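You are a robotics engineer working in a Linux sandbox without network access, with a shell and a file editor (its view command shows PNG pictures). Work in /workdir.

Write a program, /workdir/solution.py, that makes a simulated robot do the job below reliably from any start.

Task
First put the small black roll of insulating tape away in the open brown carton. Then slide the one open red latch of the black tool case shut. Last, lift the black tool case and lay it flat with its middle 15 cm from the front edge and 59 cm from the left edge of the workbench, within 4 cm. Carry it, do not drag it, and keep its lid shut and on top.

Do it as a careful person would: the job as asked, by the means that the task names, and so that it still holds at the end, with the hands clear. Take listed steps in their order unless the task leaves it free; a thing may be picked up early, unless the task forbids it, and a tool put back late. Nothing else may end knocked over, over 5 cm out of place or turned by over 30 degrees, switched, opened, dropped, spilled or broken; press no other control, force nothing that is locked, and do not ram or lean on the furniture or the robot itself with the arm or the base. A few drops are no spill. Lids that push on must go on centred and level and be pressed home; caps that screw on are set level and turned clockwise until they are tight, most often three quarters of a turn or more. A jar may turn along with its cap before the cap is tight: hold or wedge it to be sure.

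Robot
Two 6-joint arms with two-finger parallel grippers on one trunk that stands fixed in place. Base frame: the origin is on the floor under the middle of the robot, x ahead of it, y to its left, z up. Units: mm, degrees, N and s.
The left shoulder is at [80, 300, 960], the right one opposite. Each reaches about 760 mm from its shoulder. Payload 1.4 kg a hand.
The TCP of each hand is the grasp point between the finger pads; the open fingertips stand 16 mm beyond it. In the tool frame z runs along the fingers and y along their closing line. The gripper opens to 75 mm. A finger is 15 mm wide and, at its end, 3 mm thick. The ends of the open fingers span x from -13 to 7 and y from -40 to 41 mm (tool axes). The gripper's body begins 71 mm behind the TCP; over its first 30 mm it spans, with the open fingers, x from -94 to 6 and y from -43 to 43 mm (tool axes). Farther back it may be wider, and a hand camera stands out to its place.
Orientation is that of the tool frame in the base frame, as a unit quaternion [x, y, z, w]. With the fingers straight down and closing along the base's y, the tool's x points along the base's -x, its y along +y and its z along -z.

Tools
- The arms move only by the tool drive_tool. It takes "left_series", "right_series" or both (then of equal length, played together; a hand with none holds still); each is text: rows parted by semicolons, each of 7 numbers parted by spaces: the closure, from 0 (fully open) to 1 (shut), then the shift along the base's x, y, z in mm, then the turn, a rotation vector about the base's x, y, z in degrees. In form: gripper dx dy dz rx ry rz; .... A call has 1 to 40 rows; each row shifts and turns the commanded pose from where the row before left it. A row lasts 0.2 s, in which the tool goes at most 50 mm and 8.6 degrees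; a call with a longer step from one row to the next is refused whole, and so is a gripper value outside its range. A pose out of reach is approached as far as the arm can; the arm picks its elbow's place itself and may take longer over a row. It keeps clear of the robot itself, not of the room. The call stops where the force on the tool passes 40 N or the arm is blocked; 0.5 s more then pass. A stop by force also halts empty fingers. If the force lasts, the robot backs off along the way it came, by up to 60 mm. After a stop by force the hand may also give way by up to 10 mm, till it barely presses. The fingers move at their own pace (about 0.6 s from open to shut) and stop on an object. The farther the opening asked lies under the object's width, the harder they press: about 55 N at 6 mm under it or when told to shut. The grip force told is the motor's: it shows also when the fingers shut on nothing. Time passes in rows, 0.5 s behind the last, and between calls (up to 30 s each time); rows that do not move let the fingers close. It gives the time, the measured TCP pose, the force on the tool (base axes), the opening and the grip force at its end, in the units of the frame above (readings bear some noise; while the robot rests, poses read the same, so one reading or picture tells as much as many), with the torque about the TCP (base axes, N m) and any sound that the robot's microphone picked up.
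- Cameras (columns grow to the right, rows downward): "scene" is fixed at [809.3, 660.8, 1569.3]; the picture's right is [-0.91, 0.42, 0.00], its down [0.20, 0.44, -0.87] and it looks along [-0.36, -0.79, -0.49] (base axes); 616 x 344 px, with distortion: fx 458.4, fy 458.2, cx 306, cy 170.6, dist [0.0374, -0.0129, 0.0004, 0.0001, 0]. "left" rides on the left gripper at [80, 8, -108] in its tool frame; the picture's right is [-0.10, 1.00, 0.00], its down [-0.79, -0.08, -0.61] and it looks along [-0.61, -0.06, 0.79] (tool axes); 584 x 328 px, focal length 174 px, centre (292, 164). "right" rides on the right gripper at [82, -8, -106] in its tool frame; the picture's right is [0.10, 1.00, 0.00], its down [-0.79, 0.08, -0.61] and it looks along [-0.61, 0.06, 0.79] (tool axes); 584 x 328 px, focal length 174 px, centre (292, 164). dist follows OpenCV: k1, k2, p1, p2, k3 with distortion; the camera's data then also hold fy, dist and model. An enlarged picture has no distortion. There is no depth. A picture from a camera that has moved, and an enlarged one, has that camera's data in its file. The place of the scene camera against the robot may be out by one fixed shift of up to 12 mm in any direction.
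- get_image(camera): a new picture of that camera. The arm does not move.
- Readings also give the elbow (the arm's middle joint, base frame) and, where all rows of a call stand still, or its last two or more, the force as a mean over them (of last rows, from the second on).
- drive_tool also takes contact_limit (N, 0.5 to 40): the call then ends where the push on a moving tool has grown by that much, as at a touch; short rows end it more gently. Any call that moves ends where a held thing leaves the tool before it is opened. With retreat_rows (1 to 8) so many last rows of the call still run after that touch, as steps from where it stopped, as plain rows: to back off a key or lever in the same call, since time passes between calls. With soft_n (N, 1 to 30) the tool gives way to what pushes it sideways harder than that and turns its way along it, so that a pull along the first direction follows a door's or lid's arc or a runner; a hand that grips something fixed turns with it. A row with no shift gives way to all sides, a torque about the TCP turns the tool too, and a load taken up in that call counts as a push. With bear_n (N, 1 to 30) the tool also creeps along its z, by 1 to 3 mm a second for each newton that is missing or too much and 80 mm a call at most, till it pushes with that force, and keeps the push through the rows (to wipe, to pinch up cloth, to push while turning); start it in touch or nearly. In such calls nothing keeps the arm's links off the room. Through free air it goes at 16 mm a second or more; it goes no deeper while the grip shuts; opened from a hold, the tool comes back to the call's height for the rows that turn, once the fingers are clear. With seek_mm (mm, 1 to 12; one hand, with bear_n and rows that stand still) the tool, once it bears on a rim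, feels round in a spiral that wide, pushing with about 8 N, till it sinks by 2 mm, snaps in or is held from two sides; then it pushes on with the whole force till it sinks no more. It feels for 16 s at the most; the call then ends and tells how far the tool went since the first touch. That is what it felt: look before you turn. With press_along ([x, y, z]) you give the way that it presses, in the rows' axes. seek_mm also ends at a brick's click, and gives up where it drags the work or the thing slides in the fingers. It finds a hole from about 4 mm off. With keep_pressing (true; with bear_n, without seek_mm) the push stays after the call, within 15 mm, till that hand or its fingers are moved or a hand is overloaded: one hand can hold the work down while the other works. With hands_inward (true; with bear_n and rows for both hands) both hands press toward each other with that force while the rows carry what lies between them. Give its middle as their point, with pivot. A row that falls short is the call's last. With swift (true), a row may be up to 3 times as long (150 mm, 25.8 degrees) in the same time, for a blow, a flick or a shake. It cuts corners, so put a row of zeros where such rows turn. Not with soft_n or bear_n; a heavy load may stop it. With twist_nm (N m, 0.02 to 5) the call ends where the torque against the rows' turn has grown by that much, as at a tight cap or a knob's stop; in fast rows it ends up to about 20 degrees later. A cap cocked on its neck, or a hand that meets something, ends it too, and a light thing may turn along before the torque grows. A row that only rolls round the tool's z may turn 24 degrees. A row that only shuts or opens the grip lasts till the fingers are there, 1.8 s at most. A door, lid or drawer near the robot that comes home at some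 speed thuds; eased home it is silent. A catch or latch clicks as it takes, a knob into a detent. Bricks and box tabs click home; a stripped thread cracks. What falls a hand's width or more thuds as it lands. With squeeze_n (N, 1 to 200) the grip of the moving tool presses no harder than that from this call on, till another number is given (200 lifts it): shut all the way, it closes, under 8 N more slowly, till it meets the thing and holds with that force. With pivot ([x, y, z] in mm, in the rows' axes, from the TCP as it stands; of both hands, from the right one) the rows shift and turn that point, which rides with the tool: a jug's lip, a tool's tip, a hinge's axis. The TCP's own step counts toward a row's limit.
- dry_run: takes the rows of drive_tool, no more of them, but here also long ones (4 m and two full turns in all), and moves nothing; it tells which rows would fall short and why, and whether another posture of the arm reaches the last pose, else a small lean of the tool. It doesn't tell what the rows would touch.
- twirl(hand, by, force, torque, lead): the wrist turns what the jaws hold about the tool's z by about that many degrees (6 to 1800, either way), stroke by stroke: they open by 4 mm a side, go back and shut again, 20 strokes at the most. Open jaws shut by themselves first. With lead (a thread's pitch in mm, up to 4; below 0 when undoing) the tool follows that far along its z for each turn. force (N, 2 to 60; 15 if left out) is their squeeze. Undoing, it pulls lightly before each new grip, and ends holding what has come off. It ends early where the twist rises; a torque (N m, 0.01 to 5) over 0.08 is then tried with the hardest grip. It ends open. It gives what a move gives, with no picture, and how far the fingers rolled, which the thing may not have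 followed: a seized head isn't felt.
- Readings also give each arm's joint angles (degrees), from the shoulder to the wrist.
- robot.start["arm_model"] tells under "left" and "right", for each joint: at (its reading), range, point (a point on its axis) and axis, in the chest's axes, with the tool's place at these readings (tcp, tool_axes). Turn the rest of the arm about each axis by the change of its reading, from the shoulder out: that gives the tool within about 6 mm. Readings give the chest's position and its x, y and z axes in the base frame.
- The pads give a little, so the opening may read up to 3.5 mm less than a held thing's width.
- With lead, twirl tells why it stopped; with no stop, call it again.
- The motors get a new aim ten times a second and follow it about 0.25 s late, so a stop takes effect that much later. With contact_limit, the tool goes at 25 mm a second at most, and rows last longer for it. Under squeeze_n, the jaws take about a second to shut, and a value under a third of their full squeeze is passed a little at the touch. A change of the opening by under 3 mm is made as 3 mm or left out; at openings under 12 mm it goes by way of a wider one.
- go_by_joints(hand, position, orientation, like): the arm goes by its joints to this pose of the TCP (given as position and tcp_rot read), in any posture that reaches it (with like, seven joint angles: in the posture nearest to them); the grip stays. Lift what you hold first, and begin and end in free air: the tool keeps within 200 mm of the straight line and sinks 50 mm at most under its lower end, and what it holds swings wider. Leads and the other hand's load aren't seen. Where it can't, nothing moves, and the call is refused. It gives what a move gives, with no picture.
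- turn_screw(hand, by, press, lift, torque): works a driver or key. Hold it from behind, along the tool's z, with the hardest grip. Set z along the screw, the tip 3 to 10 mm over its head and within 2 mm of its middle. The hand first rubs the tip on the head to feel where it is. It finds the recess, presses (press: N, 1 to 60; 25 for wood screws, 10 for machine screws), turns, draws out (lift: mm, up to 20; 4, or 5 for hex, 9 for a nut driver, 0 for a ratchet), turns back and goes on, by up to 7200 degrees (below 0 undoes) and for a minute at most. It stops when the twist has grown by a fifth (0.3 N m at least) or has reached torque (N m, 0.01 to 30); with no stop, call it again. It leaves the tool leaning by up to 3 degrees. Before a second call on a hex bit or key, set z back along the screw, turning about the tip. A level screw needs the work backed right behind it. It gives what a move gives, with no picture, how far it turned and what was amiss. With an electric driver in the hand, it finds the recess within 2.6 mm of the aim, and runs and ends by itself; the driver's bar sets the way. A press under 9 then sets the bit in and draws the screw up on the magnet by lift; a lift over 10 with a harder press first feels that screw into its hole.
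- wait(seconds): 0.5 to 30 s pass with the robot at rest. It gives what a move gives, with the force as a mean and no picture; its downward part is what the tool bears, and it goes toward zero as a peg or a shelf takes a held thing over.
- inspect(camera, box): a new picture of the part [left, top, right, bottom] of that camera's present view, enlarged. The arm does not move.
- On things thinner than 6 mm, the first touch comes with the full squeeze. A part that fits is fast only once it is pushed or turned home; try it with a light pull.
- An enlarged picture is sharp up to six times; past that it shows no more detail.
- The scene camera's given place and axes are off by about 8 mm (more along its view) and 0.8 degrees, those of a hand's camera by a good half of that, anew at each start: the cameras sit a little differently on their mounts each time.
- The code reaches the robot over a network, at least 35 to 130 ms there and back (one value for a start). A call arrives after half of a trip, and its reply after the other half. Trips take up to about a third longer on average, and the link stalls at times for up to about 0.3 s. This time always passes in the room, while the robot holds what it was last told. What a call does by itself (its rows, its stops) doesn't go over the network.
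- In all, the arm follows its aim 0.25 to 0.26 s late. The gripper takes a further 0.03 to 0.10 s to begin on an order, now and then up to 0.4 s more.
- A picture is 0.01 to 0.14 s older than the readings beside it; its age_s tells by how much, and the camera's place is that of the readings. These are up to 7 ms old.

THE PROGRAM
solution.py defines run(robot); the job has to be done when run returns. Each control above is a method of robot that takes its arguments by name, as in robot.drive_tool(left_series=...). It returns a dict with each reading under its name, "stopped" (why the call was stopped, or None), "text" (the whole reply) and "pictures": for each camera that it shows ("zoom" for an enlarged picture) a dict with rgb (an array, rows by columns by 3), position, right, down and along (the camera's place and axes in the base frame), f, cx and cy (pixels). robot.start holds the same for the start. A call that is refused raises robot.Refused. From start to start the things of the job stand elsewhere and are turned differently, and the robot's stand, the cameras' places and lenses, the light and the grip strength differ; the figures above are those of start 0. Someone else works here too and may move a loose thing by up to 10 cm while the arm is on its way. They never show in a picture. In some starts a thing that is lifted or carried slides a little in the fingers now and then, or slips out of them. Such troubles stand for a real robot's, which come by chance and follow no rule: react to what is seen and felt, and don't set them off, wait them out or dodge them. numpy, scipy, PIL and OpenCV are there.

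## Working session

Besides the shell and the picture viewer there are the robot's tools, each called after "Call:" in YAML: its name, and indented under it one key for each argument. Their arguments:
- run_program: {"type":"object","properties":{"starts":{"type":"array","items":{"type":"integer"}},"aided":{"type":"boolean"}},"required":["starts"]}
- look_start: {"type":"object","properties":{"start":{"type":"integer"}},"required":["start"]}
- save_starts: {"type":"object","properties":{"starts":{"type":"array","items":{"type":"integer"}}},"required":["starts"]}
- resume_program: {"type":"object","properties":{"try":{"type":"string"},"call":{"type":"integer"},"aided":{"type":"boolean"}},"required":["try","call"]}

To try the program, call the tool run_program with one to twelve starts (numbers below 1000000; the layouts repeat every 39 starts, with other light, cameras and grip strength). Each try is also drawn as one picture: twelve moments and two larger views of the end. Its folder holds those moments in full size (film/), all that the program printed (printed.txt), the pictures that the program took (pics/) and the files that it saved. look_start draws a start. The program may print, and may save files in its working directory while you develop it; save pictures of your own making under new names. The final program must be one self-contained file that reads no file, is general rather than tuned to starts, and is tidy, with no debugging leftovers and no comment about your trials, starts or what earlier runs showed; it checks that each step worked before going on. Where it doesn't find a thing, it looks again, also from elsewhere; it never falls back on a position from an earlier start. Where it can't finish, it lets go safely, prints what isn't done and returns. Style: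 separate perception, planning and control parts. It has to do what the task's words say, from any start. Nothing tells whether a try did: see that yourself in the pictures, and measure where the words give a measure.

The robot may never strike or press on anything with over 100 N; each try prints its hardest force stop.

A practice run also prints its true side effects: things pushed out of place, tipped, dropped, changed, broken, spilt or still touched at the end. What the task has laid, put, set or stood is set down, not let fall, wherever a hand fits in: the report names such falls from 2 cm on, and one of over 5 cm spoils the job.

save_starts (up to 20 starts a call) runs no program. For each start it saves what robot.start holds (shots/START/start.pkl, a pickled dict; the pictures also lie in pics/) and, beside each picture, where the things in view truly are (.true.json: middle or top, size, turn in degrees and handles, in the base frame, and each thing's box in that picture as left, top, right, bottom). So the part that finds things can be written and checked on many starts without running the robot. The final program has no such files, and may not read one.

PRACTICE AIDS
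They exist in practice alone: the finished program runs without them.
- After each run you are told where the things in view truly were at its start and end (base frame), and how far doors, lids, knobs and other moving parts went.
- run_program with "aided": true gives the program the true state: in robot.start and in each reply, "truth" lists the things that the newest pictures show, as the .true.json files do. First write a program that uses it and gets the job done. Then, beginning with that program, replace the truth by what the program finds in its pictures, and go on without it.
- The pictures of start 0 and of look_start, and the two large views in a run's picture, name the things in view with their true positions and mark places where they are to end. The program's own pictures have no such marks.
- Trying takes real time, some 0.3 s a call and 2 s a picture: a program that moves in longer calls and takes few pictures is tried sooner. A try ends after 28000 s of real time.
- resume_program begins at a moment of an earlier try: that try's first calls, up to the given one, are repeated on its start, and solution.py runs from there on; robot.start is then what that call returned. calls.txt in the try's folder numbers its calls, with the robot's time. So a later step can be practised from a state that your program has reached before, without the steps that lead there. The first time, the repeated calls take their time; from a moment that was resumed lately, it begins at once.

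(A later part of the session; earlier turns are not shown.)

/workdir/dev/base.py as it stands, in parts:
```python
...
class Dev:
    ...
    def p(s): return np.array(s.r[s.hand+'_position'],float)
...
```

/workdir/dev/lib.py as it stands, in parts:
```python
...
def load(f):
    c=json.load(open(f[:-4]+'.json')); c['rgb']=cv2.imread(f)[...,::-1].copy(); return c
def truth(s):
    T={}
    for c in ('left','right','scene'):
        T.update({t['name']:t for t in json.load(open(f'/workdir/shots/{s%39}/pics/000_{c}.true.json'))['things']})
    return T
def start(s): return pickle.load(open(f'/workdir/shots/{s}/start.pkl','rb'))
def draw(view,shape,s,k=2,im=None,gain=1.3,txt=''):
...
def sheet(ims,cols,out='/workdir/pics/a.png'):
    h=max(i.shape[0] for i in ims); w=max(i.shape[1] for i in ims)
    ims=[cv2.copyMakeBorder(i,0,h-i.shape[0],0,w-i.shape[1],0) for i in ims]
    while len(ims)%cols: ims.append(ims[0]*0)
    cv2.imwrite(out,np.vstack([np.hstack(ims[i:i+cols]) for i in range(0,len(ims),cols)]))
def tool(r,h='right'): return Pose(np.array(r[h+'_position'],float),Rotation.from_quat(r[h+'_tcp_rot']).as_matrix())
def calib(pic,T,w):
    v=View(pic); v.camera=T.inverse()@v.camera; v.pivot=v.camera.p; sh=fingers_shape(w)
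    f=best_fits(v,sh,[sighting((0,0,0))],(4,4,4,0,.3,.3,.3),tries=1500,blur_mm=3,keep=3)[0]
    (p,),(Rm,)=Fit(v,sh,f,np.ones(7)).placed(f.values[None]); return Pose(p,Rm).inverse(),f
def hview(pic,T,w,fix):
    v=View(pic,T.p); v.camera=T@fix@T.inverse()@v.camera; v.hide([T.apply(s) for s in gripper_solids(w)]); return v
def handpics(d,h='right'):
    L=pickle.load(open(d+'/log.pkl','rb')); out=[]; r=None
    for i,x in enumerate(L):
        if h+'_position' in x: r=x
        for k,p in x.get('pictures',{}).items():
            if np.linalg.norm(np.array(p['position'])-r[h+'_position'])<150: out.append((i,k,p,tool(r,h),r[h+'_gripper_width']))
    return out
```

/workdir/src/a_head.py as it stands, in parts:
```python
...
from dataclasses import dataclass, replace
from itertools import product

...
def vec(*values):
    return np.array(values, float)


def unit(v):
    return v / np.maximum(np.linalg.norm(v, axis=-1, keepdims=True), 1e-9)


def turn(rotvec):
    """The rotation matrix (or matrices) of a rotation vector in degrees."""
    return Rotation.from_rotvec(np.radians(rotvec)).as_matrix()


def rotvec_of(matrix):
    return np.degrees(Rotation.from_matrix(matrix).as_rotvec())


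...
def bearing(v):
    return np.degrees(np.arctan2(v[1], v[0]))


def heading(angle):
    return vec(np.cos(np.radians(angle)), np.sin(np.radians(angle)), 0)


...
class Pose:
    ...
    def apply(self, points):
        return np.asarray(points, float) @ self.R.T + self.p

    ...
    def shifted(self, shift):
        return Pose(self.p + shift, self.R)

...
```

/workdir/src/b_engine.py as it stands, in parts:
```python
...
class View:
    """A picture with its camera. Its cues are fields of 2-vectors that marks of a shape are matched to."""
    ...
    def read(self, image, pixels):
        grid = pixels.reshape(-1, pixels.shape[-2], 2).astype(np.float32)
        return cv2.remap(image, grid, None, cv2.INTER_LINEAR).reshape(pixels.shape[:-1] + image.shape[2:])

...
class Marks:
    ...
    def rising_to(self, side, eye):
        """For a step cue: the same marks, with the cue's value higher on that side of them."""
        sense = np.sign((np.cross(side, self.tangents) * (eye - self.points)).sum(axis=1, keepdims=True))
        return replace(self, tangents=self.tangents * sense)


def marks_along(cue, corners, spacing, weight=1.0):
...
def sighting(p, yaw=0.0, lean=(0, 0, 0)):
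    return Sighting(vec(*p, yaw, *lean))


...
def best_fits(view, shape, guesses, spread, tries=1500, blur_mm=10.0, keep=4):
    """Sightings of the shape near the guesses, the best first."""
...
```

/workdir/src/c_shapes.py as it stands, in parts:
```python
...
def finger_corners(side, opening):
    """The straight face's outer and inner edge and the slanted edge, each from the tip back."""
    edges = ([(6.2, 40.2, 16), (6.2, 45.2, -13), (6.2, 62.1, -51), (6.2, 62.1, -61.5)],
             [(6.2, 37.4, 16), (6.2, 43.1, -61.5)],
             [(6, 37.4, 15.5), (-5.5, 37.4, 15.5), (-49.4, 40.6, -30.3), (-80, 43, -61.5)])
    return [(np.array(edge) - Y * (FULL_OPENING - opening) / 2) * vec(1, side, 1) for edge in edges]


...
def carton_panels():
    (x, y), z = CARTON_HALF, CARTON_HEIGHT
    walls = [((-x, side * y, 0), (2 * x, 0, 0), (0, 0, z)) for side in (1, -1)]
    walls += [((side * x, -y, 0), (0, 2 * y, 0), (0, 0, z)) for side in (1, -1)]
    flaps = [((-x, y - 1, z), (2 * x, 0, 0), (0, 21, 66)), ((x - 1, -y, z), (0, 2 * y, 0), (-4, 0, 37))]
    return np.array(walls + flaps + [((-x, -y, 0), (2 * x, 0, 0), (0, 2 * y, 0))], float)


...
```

View /workdir/pics/a.png

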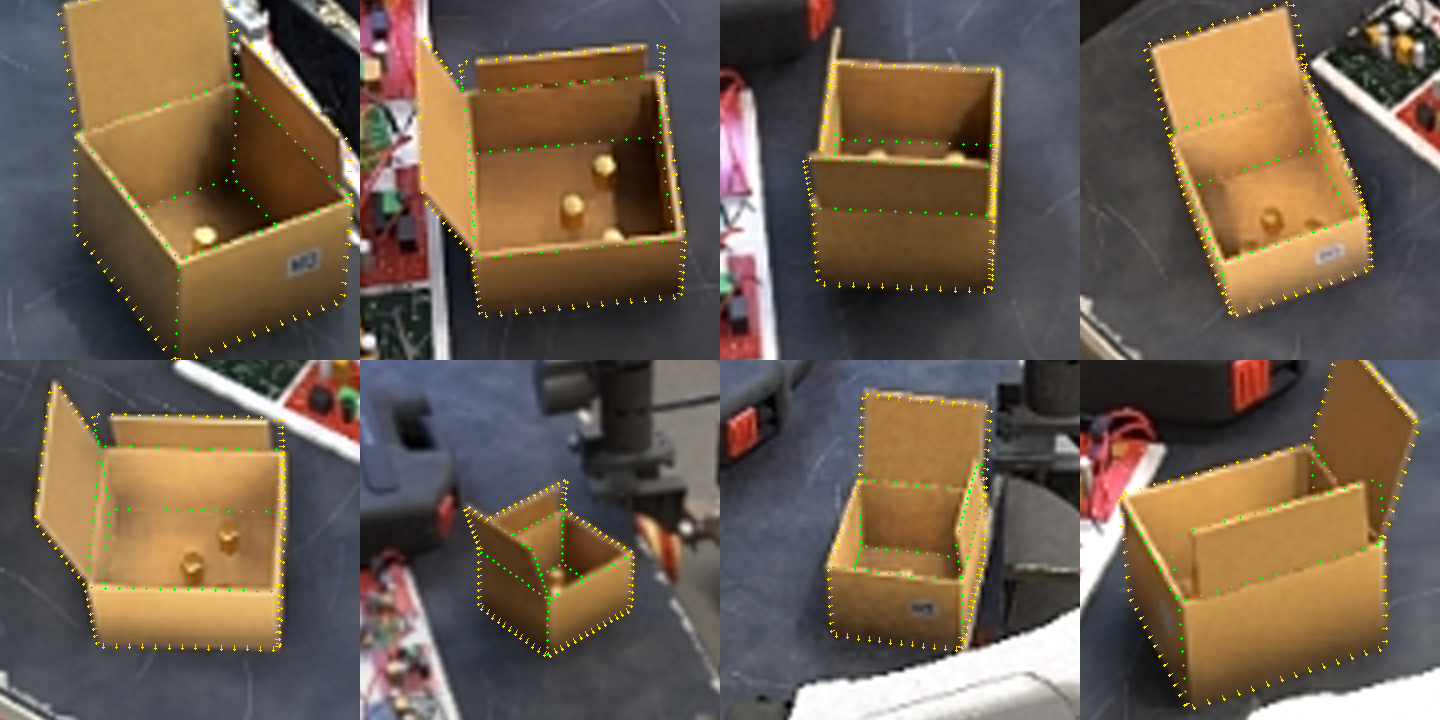

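```bash
cd /workdir/src; sed -i 's/((x - 1, -y, z), (0, 2 \* y, 0), (-4, 0, 37))/((x - 1, -46, z), (0, 92, 0), (-4, 0, 37))/' c_shapes.py; cat >> c_shapes.py <<'E'
# The tape: origin at its middle.
TAPE_RADIUS, HOLE_RADIUS, TAPE_HALF_HEIGHT = 24, 14.5, 8


def tape_shape(eye):
    near = bearing(eye)
    wide = np.degrees(np.arccos(TAPE_RADIUS / max(np.hypot(*eye[:2]), TAPE_RADIUS + 5)))

    def arc(radius, z, low, high, sense):
        corners = [radius * heading(near + angle) + z * Z for angle in np.linspace(low, high, 25)]
        marks = marks_along(TO_LIGHT, corners, 4)
        return marks.rising_to(sense * marks.points * vec(1, 1, 0), eye)

    marks = [arc(TAPE_RADIUS, -TAPE_HALF_HEIGHT, -wide, wide, 1), arc(TAPE_RADIUS, TAPE_HALF_HEIGHT, -wide, wide, -1),
             arc(HOLE_RADIUS, TAPE_HALF_HEIGHT, 60, 300, 1),
             replace(arc(TAPE_RADIUS, TAPE_HALF_HEIGHT, wide, 360 - wide, 1), cue=EDGE, weight=0.3)]
    for angle in (near - wide, near + wide):
        side = TAPE_RADIUS * heading(angle)
        upright = marks_along(TO_LIGHT, [side - TAPE_HALF_HEIGHT * Z, side + TAPE_HALF_HEIGHT * Z], 3)
        marks.append(upright.rising_to(side, eye))
    return marks


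# The workbench: origin at the front left corner of its top. A light band runs round its dark mat.
BAND_WIDTH = 4


def bench_corner_shape(eye):
    front = marks_along(TO_LIGHT, [(BAND_WIDTH, -10, 0), (BAND_WIDTH, -250, 0)], 5)
    left = marks_along(TO_LIGHT, [(10, -BAND_WIDTH, 0), (160, -BAND_WIDTH, 0)], 3)
    return [front.rising_to(-X, eye), left.rising_to(Y, eye)]


E
cd ../dev; cat > t15.py <<'E'
exec(open('lib.py').read())
ims=[];E=[]
for s in range(39):
    st=start(s); T=tool(st,'left'); v=hview(st['pictures']['left'],T,75,Pose(np.zeros(3),np.eye(3)))
    c=np.array(truth(s)['tool case']['centre']); c=np.array([c[0]+17-330,c[1]-275+860,900])
    F=best_fits(v,bench_corner_shape,[sighting((350,200,900))],(60,60,4,.5,2,2,2),tries=3000,blur_mm=10)
    f=F[0]; E.append(f.p-c)
    print(s,int(T.p[2]),(f.values-np.r_[c,0,0,0,0]).round().astype(int).tolist(),round(f.match,2),[round(g.match,2) for g in F[1:] if np.abs(g.p-f.p).max()>25],end=' | ' if s%2==0 else '\n')
    if s in(0,2,3,21): ims.append(draw(v,bench_corner_shape,f,1.2,gain=1))
print(np.mean(E,0),np.std(E,0))
for s in (41,44,59,60,69):
    d=f'/workdir/runs/015_start{s}'; c=np.array(truth(s)['insulating tape roll']['centre'])
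    H=handpics(d); fix=calib(*H[1][2:])[0]
    for name,v in [('scene',View(load(d+'/pics/005_zoom.png')))]+[(i,hview(p,T,w,fix)) for i,k,p,T,w in H[3:6]]:
        F=best_fits(v,tape_shape,[sighting(c+[-10,35,0])],(70,80,3,0,.5,.5,.5),tries=4000,blur_mm=6)
        print(s,name,[((f.p-c).round().astype(int).tolist(),round(f.match,2)) for f in F[:3]])
        if s==44 and name in('scene',13): ims.append(draw(v,tape_shape,F[0],1.15))
sheet(ims,2)
E
python3 t15.py
```

```text
0 888 [34, -102, 1, 0, -1, 3, 1] 0.26 [] | 1 1033 [1, 6, 0, 0, 0, 1, 2] 0.66 [0.26, 0.11, 0.08]
2 1032 [3, -26, 0, 0, 1, 0, -2] 0.61 [0.22, 0.14] | 3 885 [112, -83, 2, 0, 1, -3, -2] 0.09 []
4 1032 [130, 160, 0, 0, 0, 0, -2] 0.28 [0.27, 0.18, 0.09] | 5 1033 [167, 102, 1, 0, -1, -1, -1] 0.37 [0.16, 0.13]
6 885 [-1, -88, 0, 0, 1, 0, -1] 0.14 [] | 7 1032 [2, -38, 0, 0, 0, 0, 0] 0.24 [0.18, 0.12]
8 887 [100, -153, 2, 0, -2, 3, 2] 0.31 [] | 9 1032 [7, -156, 1, 0, -1, 1, -1] 0.44 [0.15]
10 884 [88, -129, 2, 0, -2, 1, 1] 0.15 [0.12] | 11 885 [-19, -135, 1, 0, -1, 5, 2] 0.46 []
12 888 [-34, 152, 0, 0, 0, 0, 0] 0.21 [0.07] | 13 885 [-11, -143, 1, 0, -1, 3, 2] 0.16 []
14 885 [-26, 112, 0, 0, 0, 0, 2] 0.2 [0.13, 0.02] | 15 885 [25, -126, 1, 0, -1, -1, 0] 0.34 [0.34]
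16 1032 [73, 113, 0, 0, 2, 0, -2] 0.2 [0.11, 0.1, 0.07] | 17 1033 [-45, 26, 0, 0, -1, 0, 3] 0.13 [0.08, 0.08, 0.06]
18 885 [9, -163, 2, 0, -1, 3, 1] 0.18 [0.06] | 19 885 [-23, 74, 0, 0, 0, 0, 3] 0.17 [0.1, 0.03]
20 888 [-31, 110, 0, 0, 0, 0, -1] 0.21 [0.13, 0.12] | 21 884 [-31, 113, 0, 0, 0, 0, 0] 0.11 [0.05]
22 886 [-23, 114, 0, 0, 0, 0, 0] 0.16 [0.04] | 23 884 [-23, 116, 0, 0, 0, 0, 2] 0.21 [0.14, 0.05]
24 884 [54, -134, 1, 0, -1, 2, 1] 0.09 [] | 25 886 [59, -125, 2, 0, -2, 2, 1] 0.16 [0.08, 0.08]
26 891 [41, -146, 1, 0, -1, 6, 3] 0.49 [] | 27 1033 [79, 201, 0, 0, 0, -1, 5] 0.4 [0.14, 0.11, 0.1]
28 884 [10, 18, 0, 0, -1, 0, 1] 0.27 [0.15, 0.12, 0.08] | 29 885 [3, 26, 0, 0, 0, 0, 0] 0.27 [0.18, 0.17]
30 885 [3, 114, 0, 0, 0, 0, -2] 0.31 [0.13] | 31 885 [2, 69, 0, 0, 0, 0, 0] 0.12 [0.04, 0.0]
32 884 [-23, 169, 0, 0, 0, -2, 0] 0.21 [0.18, 0.07] | 33 885 [6, 23, 0, 0, -1, 0, 1] 0.27 [0.12, 0.07]
34 885 [-1, 115, 0, 0, 0, 0, 0] 0.31 [0.2, 0.06] | 35 884 [-29, 105, 0, 0, 0, 0, -2] 0.14 [0.05]
36 888 [-7, 110, 0, 0, 0, 0, -2] 0.31 [0.15] | 37 888 [-30, 116, 0, 0, 0, 0, 3] 0.19 [0.12, 0.12]
38 884 [-9, -114, 1, 0, 0, 1, 0] 0.3 [] | [16.4 10.3  0.5] [ 49.7 115.    0.6]
41 scene [([12, 28, -1], 0.57), ([12, 28, -1], 0.57), ([11, 28, -1], 0.57)]
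41 9 [([3, -1, -3], 0.57), ([3, -1, -3], 0.57), ([3, -1, -3], 0.56)]
41 12 [([4, 3, -3], 0.57)]
41 13 [([4, 3, -2], 0.49), ([4, 3, -2], 0.49), ([146, -28, -1], 0.21)]
44 scene [([2, -31, 0], 0.63), ([2, -32, 0], 0.62), ([2, -32, 0], 0.62)]
44 9 [([-3, 12, -6], 0.42), ([-3, 12, -7], 0.42)]
44 12 [([-10, -95, -1], 0.22), ([57, 18, 0], 0.21), ([-39, 8, -4], 0.18)]
44 13 [([49, 21, 2], 0.11), ([108, -18, 1], 0.1), ([-37, 9, -8], 0.09)]
59 scene [([-5, 1, -1], 0.64), ([-115, 61, 0], 0.08), ([-115, 62, 0], 0.08)]
59 9 [([-119, 59, 0], 0.07), ([-115, 11, 0], 0.07), ([-132, 213, 1], 0.06)]
59 12 [([71, 12, 0], 0.21), ([86, 1, -1], 0.08)]
59 13 [([67, 11, -1], 0.12), ([71, 2, -3], 0.05)]
60 scene [([14, 11, 0], 0.65), ([14, 11, 0], 0.64), ([14, 11, 0], 0.64)]
60 9 [([-120, 50, 0], 0.15), ([-122, 39, 0], 0.12), ([-156, 43, -1], 0.1)]
60 12 [([183, -4, 4], 0.28), ([183, -3, 4], 0.28), ([185, -4, 3], 0.28)]
60 13 [([190, -8, 0], 0.12), ([189, -11, 1], 0.11), ([188, -14, 1], 0.11)]
69 scene [([4, 16, -1], 0.57), ([5, 16, -1], 0.56), ([5, 16, -1], 0.56)]
69 9 [([-124, 59, 0], 0.1), ([-124, 15, 0], 0.08), ([-126, 54, 0], 0.07)]
69 12 [([8, -2, -1], 0.6), ([132, -10, 0], 0.36)]
69 13 [([5, -2, 1], 0.5)]
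```

View /workdir/pics/a.png

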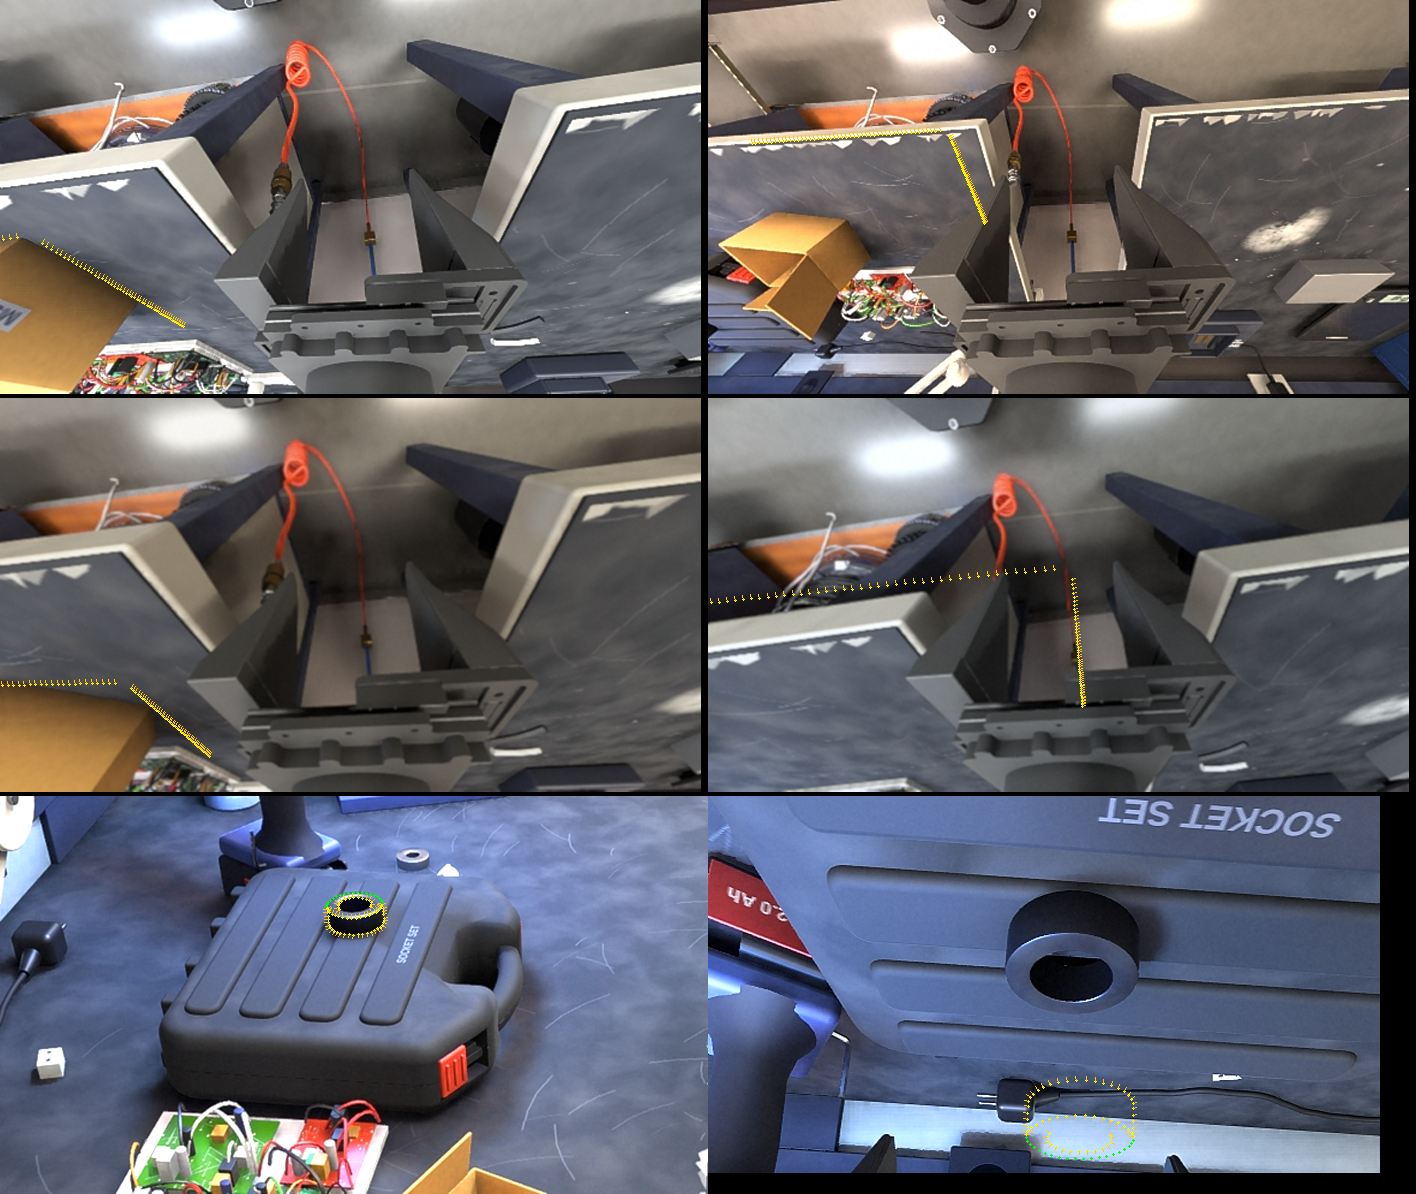

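```bash
cd /workdir/src; cat > e_plan.py <<'E'
# ======================================================================================================
# Planning: what the arm reaches, and what it would touch
# ======================================================================================================
BENCH_HEIGHT = 900
JOINT_MARGINS = vec(5, 5, 20, 5, 6, 3)      # kept from the ends of the ranges, shoulder to wrist
JOINT_STIFFNESS = vec(80, 80, 80, 12, 12, 12)       # N m per radian


def pointing(azimuth, tilt, roll=0.0):
    """Fingers leaning forward from straight down toward the azimuth; at roll 0 they close level."""
    return turn(Z * azimuth) @ turn(-Y * tilt) @ np.diag([-1.0, 1, -1]) @ turn(Z * roll)


class Arm:
    def __init__(self, start, side):
        model = start["arm_model"][side]
        chest = Pose(vec(*start["chest position"]), np.array(start["chest axes"], float).T)
        self.used = [i for i, axis in enumerate(model["axis"]) if np.any(axis)]
        self.rest, ranges, points, axes = (np.array(model[key], float)[self.used]
                                           for key in ("at", "range", "point", "axis"))
        self.low, self.high = ranges[:, 0] + JOINT_MARGINS, ranges[:, 1] - JOINT_MARGINS
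        self.points, self.axes = chest.apply(points), unit(axes) @ chest.R.T
        tool_axes = Rotation.from_matrix(np.array(model["tool_axes"], float).T).as_matrix()
        self.tool = chest @ Pose(vec(*model["tcp"]), tool_axes)

    def azimuth_to(self, point):
        return bearing(point - self.points[0])

    def chain(self, joints):
        """The tool's pose, and a point and the axis of each joint."""
        link, points, axes = Pose(np.zeros(3), np.eye(3)), [], []
        for point, axis, R in zip(self.points, self.axes, turn(self.axes * (joints - self.rest)[:, None])):
            points.append(link.apply(point))
            axes.append(link.R @ axis)
            link = link @ Pose(point - R @ point, R)
        return link @ self.tool, np.array(points), np.array(axes)

    def pose(self, joints):
        return self.chain(joints)[0]

    def nearest(self, pose, seed=None):
        """The joints that come nearest to the pose, and what they miss it by."""
        joints = vec(0, 30, 80, 30, 90, 0) if seed is None else seed
        for _ in range(30):
            tool, points, axes = self.chain(joints)
            error = np.append(pose.p - tool.p, 200 * np.radians(rotvec_of(pose.R @ tool.R.T)))
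            slopes = np.hstack([np.cross(axes, tool.p - points), 200 * axes])
            step = np.degrees(np.linalg.solve(slopes @ slopes.T + 20 * np.eye(6), slopes @ error))
            before, joints = joints, np.clip(joints + step / max(1, np.abs(step).max() / 30), self.low, self.high)
            if np.abs(joints - before).max() < 0.02:
                break
        return joints, np.linalg.norm(error)

    def solve(self, pose, seed=None):
        joints, miss = self.nearest(pose, seed)
        return joints if miss < 0.5 else None

    def bearing_aim(self, pose, seed, weight, at):
        """The aim under which the soft joints come to rest at the pose while a weight hangs at that point."""
        joints, _ = self.nearest(pose, seed)
        _, points, axes = self.chain(joints)
        torques = np.cross(axes, at - points) @ (Z * weight) / 1000
        return self.pose(joints + np.degrees(torques / JOINT_STIFFNESS))


def beads(corners, spacing, radius):
    points = np.vstack([marks_along(None, corners, spacing).points, corners])
    return np.column_stack([points, np.full(len(points), radius)])


def hand_spheres(opening):
    """Spheres (x, y, z, radius) that cover the hand, in the tool frame."""
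    spheres = [beads([(-44, 0, -100), (-44, 0, -170)], 20, 32), beads([(-15, -8, -122), (80, -8, -122)], 8, 8),
               [(86, -8, -115, 22)]]
    for side in (1, -1):
        outer, _, slanted = finger_corners(side, opening)
        heel = outer[-1, 1]
        spheres += [beads(outer, 6, 0.5), beads(slanted + Y * side * 2, 6, 1.5),
                    beads([(6, heel, -66), (-40, heel, -66), slanted[-1]], 8, 4),
                    beads([outer[0] - X * 6, (-40, heel, -55)], 8, 2)]
    for x in (0, -28, -58, -87):
        spheres += [beads([(x, -37, z), (x, 37, z)], 8, 7) for z in (-77, -94)]
    return np.vstack(spheres)


def block(pose, low, high):
    """A box that spans from low to high in the frame of the pose."""
    low, high = vec(*low), vec(*high)
    return Pose(pose.apply((low + high) / 2), pose.R), (high - low) / 2


def case_blocks(case):
    return [block(case, (-97, -150, -38), CASE_HALF), block(case, (-141, -105, -38), (-97, 105, 30))]


def carton_blocks(carton):
    blocks = [block(carton, (*-CARTON_HALF, 0), (*CARTON_HALF, 10))]
    for corner, a, b in carton_panels()[:-1]:
        frame = carton @ Pose(corner, np.column_stack([unit(a), unit(b), unit(np.cross(a, b))]))
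        blocks.append(block(frame, (0, 0, -2), (np.linalg.norm(a), np.linalg.norm(b), 2)))
    return blocks


class Room:
    """Boxes that the arm has to keep off."""

    def __init__(self, arm, blocks):
        self.arm = arm
        self.centres, self.axes = (np.array([getattr(pose, part) for pose, _ in blocks]) for part in "pR")
        self.halves = np.array([half for _, half in blocks])

    def gap(self, spheres):
        beyond = np.abs((spheres[None, :, :3] - self.centres[:, None]) @ self.axes) - self.halves[:, None]
        distance = np.linalg.norm(np.maximum(beyond, 0), axis=2) + np.minimum(beyond.max(axis=2), 0)
        return (distance - spheres[:, 3]).min()

    def hand_gap(self, pose, hand):
        return self.gap(np.column_stack([pose.apply(hand[:, :3]), hand[:, 3]]))

    def arm_gap(self, joints, hand):
        tool, points, axes = self.arm.chain(joints)
        links = [points[4] + 15 * unit(points[4] - points[5]), *np.linspace(points[2], points[3], 7)]
        return min(self.hand_gap(tool, hand), self.gap(np.column_stack([links, np.full(len(links), 42)])))

    def passable(self, path, hand, margin):
        """Whether the path keeps the margin; near its ends it need keep no more than they do."""
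        places = np.array([self.arm.pose(joints).p for joints in path])
        needed = np.full(len(path), float(margin))
        for end in (0, -1):
            away = np.linalg.norm(places - places[end], axis=1)
            needed = np.minimum(needed, self.arm_gap(path[end], hand) - 4 + 0.2 * away)
        order = np.argsort(np.abs(np.arange(len(path)) - len(path) / 2))
        return all(self.arm_gap(path[i], hand) >= needed[i] for i in order)

    def route(self, start, goal, hand, margin=40):
        """Joint steps from start to goal: straight if that is free, else by the shortest free detour."""
        def through(*stops):
            legs = [np.linspace(a, b, 2 + int(np.abs((b - a) * vec(1, 1, 1, 0.7, 0.5, 0.4)).max() / 2))[1:]
                    for a, b in zip(stops, stops[1:])]
            return np.vstack([stops[0], *legs])

        rng = np.random.default_rng(0)
        swerves = rng.standard_normal((400, 6)) * vec(10, 14, 14, 16, 10, 20) * np.linspace(0.3, 2, 400)[:, None]
        detours = np.clip(start + (goal - start) * rng.uniform(0, 1, (400, 1)) + swerves, self.arm.low, self.arm.high)
        for wanted in (margin, margin / 2):
            options = ([start, stop, goal] for stop in detours if self.arm_gap(stop, hand) > wanted)
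            for stops in chain([[start, goal]], options):
                if self.passable(path := through(*stops), hand, wanted):
                    return path
        return None


E
sed -i 's/from itertools import product/from itertools import chain, product/' a_head.py
cd ../dev; cat > t16.py <<'E'
exec(open('lib.py').read())
arm=Arm(start(0),'right')
def held(lam,side):
    Rm=pointing(0,lam); tip=np.array([0,side*17.,-8+7]); p=tip-Rm@vec(0,0,16)+Z*6*np.sin(np.radians(lam))
    return Pose(p,Rm)
hand=hand_spheres(22); print(len(hand))
def best(carton,lams=(0,10,22,32)):
    room=Room(arm,carton_blocks(carton)+[block(Pose(np.zeros(3),np.eye(3)),(300,-900,800),(1200,300,900))]); C=[]
    for lam,side,az,(t,td) in product(lams,(1,-1),range(-180,180,15),[(0,0),(9,90),(9,270)]):
        ring=Pose(carton.apply((-2,-16,24+8+2+24*np.sin(np.radians(t)))),turn(Z*az)@turn(heading(td+90)*t))
        P=ring@held(lam,side); g=min(room.hand_gap(P.shifted(Z*h),hand) for h in (0,25))
        C.append((min(g,22)-0.5*t,g,lam,side,az,t,P))
    for c in sorted(C,key=lambda c:-c[0]):
        q=arm.solve(c[-1])
        if q is not None and arm.solve(c[-1].shifted(Z*75),q) is not None: return c[1:-1],room.arm_gap(q,hand)
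for s in range(39):
    k=truth(s)['small carton']; carton=Pose(vec(*k['centre'][:2],900),turn(Z*k['yaw'])); t=time.time()
    b=best(carton); print(s,k['centre'][:2],k['yaw'],b and (np.round(b[0]).astype(int).tolist(),round(b[1])),'%.0fs'%(time.time()-t),end='\n' if s%2 else ' | ')
E
python3 t16.py
```

```text
247
0 [441.0, 16.0] -178.0 ([1, 32, -1, 75, 0], 1) 1s | 1 [483.0, -3.0] -91.0 ([9, 32, 1, 0, 9], 9) 0s
2 [470.0, -119.0] -12.0 ([15, 32, 1, -15, 0], 15) 0s | 3 [509.0, 30.0] -35.0 ([8, 32, -1, 45, 9], 8) 0s
4 [412.0, -157.0] -38.0 ([15, 32, 1, -45, 0], 15) 0s | 5 [441.0, -30.0] -24.0 ([16, 32, 1, -15, 9], 16) 0s
6 [466.0, 30.0] -138.0 ([-1, 32, 1, 60, 0], -1) 1s | 7 [366.0, -192.0] 30.0 ([16, 32, 1, 30, 0], 16) 0s
8 [520.0, 48.0] 101.0 None 3s | 9 [430.0, -42.0] 30.0 ([16, 32, 1, 30, 0], 16) 0s
10 [512.0, -15.0] 77.0 ([6, 32, 1, 75, 9], 6) 1s | 11 [499.0, 78.0] 108.0 None 3s
12 [447.0, -114.0] 64.0 ([15, 32, 1, 60, 0], 15) 0s | 13 [460.0, 50.0] -60.0 ([9, 32, 1, 30, 9], 9) 0s
14 [519.0, -78.0] -67.0 ([4, 32, 1, 30, 0], 4) 0s | 15 [435.0, 53.0] 94.0 ([14, 32, 1, 45, 9], 14) 0s
16 [439.0, -25.0] 78.0 ([15, 32, 1, 75, 0], 15) 0s | 17 [458.0, -82.0] 40.0 ([18, 32, 1, 45, 9], 18) 0s
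18 [461.0, 23.0] 117.0 ([7, 32, -1, 75, 9], 7) 1s | 19 [471.0, -106.0] -95.0 ([11, 22, 1, -15, 9], 11) 0s
20 [476.0, -126.0] -63.0 ([13, 32, 1, -45, 9], 13) 0s | 21 [447.0, -116.0] 179.0 ([10, 22, -1, 90, 9], 10) 0s
22 [505.0, -116.0] 97.0 ([13, 32, 1, 45, 9], 13) 0s | 23 [474.0, -69.0] 106.0 ([14, 32, 1, 60, 9], 14) 0s
24 [454.0, 60.0] -56.0 ([8, 32, 1, 30, 9], 8) 0s | 25 [483.0, -44.0] 123.0 ([6, 32, -1, 75, 9], 6) 1s
26 [477.0, 57.0] 102.0 None 3s | 27 [444.0, -12.0] 101.0 ([12, 32, 1, 90, 0], 12) 0s
28 [476.0, -100.0] 40.0 ([18, 32, 1, 45, 9], 18) 0s | 29 [449.0, -27.0] 174.0 ([2, 22, -1, 30, 0], 2) 1s
30 [435.0, -19.0] 119.0 ([14, 32, 1, 75, 9], 14) 0s | 31 [509.0, -9.0] 163.0 ([-2, 32, -1, -15, 9], -2) 2s
32 [394.0, -148.0] 85.0 ([13, 32, 1, 75, 0], 13) 0s | 33 [475.0, -68.0] 67.0 ([15, 32, 1, 60, 0], 15) 0s
34 [435.0, -149.0] 113.0 ([13, 32, 1, 60, 9], 13) 0s | 35 [420.0, -92.0] -152.0 ([5, 22, -1, 30, 0], 5) 0s
36 [512.0, -78.0] 126.0 ([0, 32, -1, 15, 0], 0) 1s | 37 [432.0, -164.0] 175.0 ([10, 22, -1, 90, 9], 10) 0s
38 [474.0, 68.0] 117.0 None 3s | 
```

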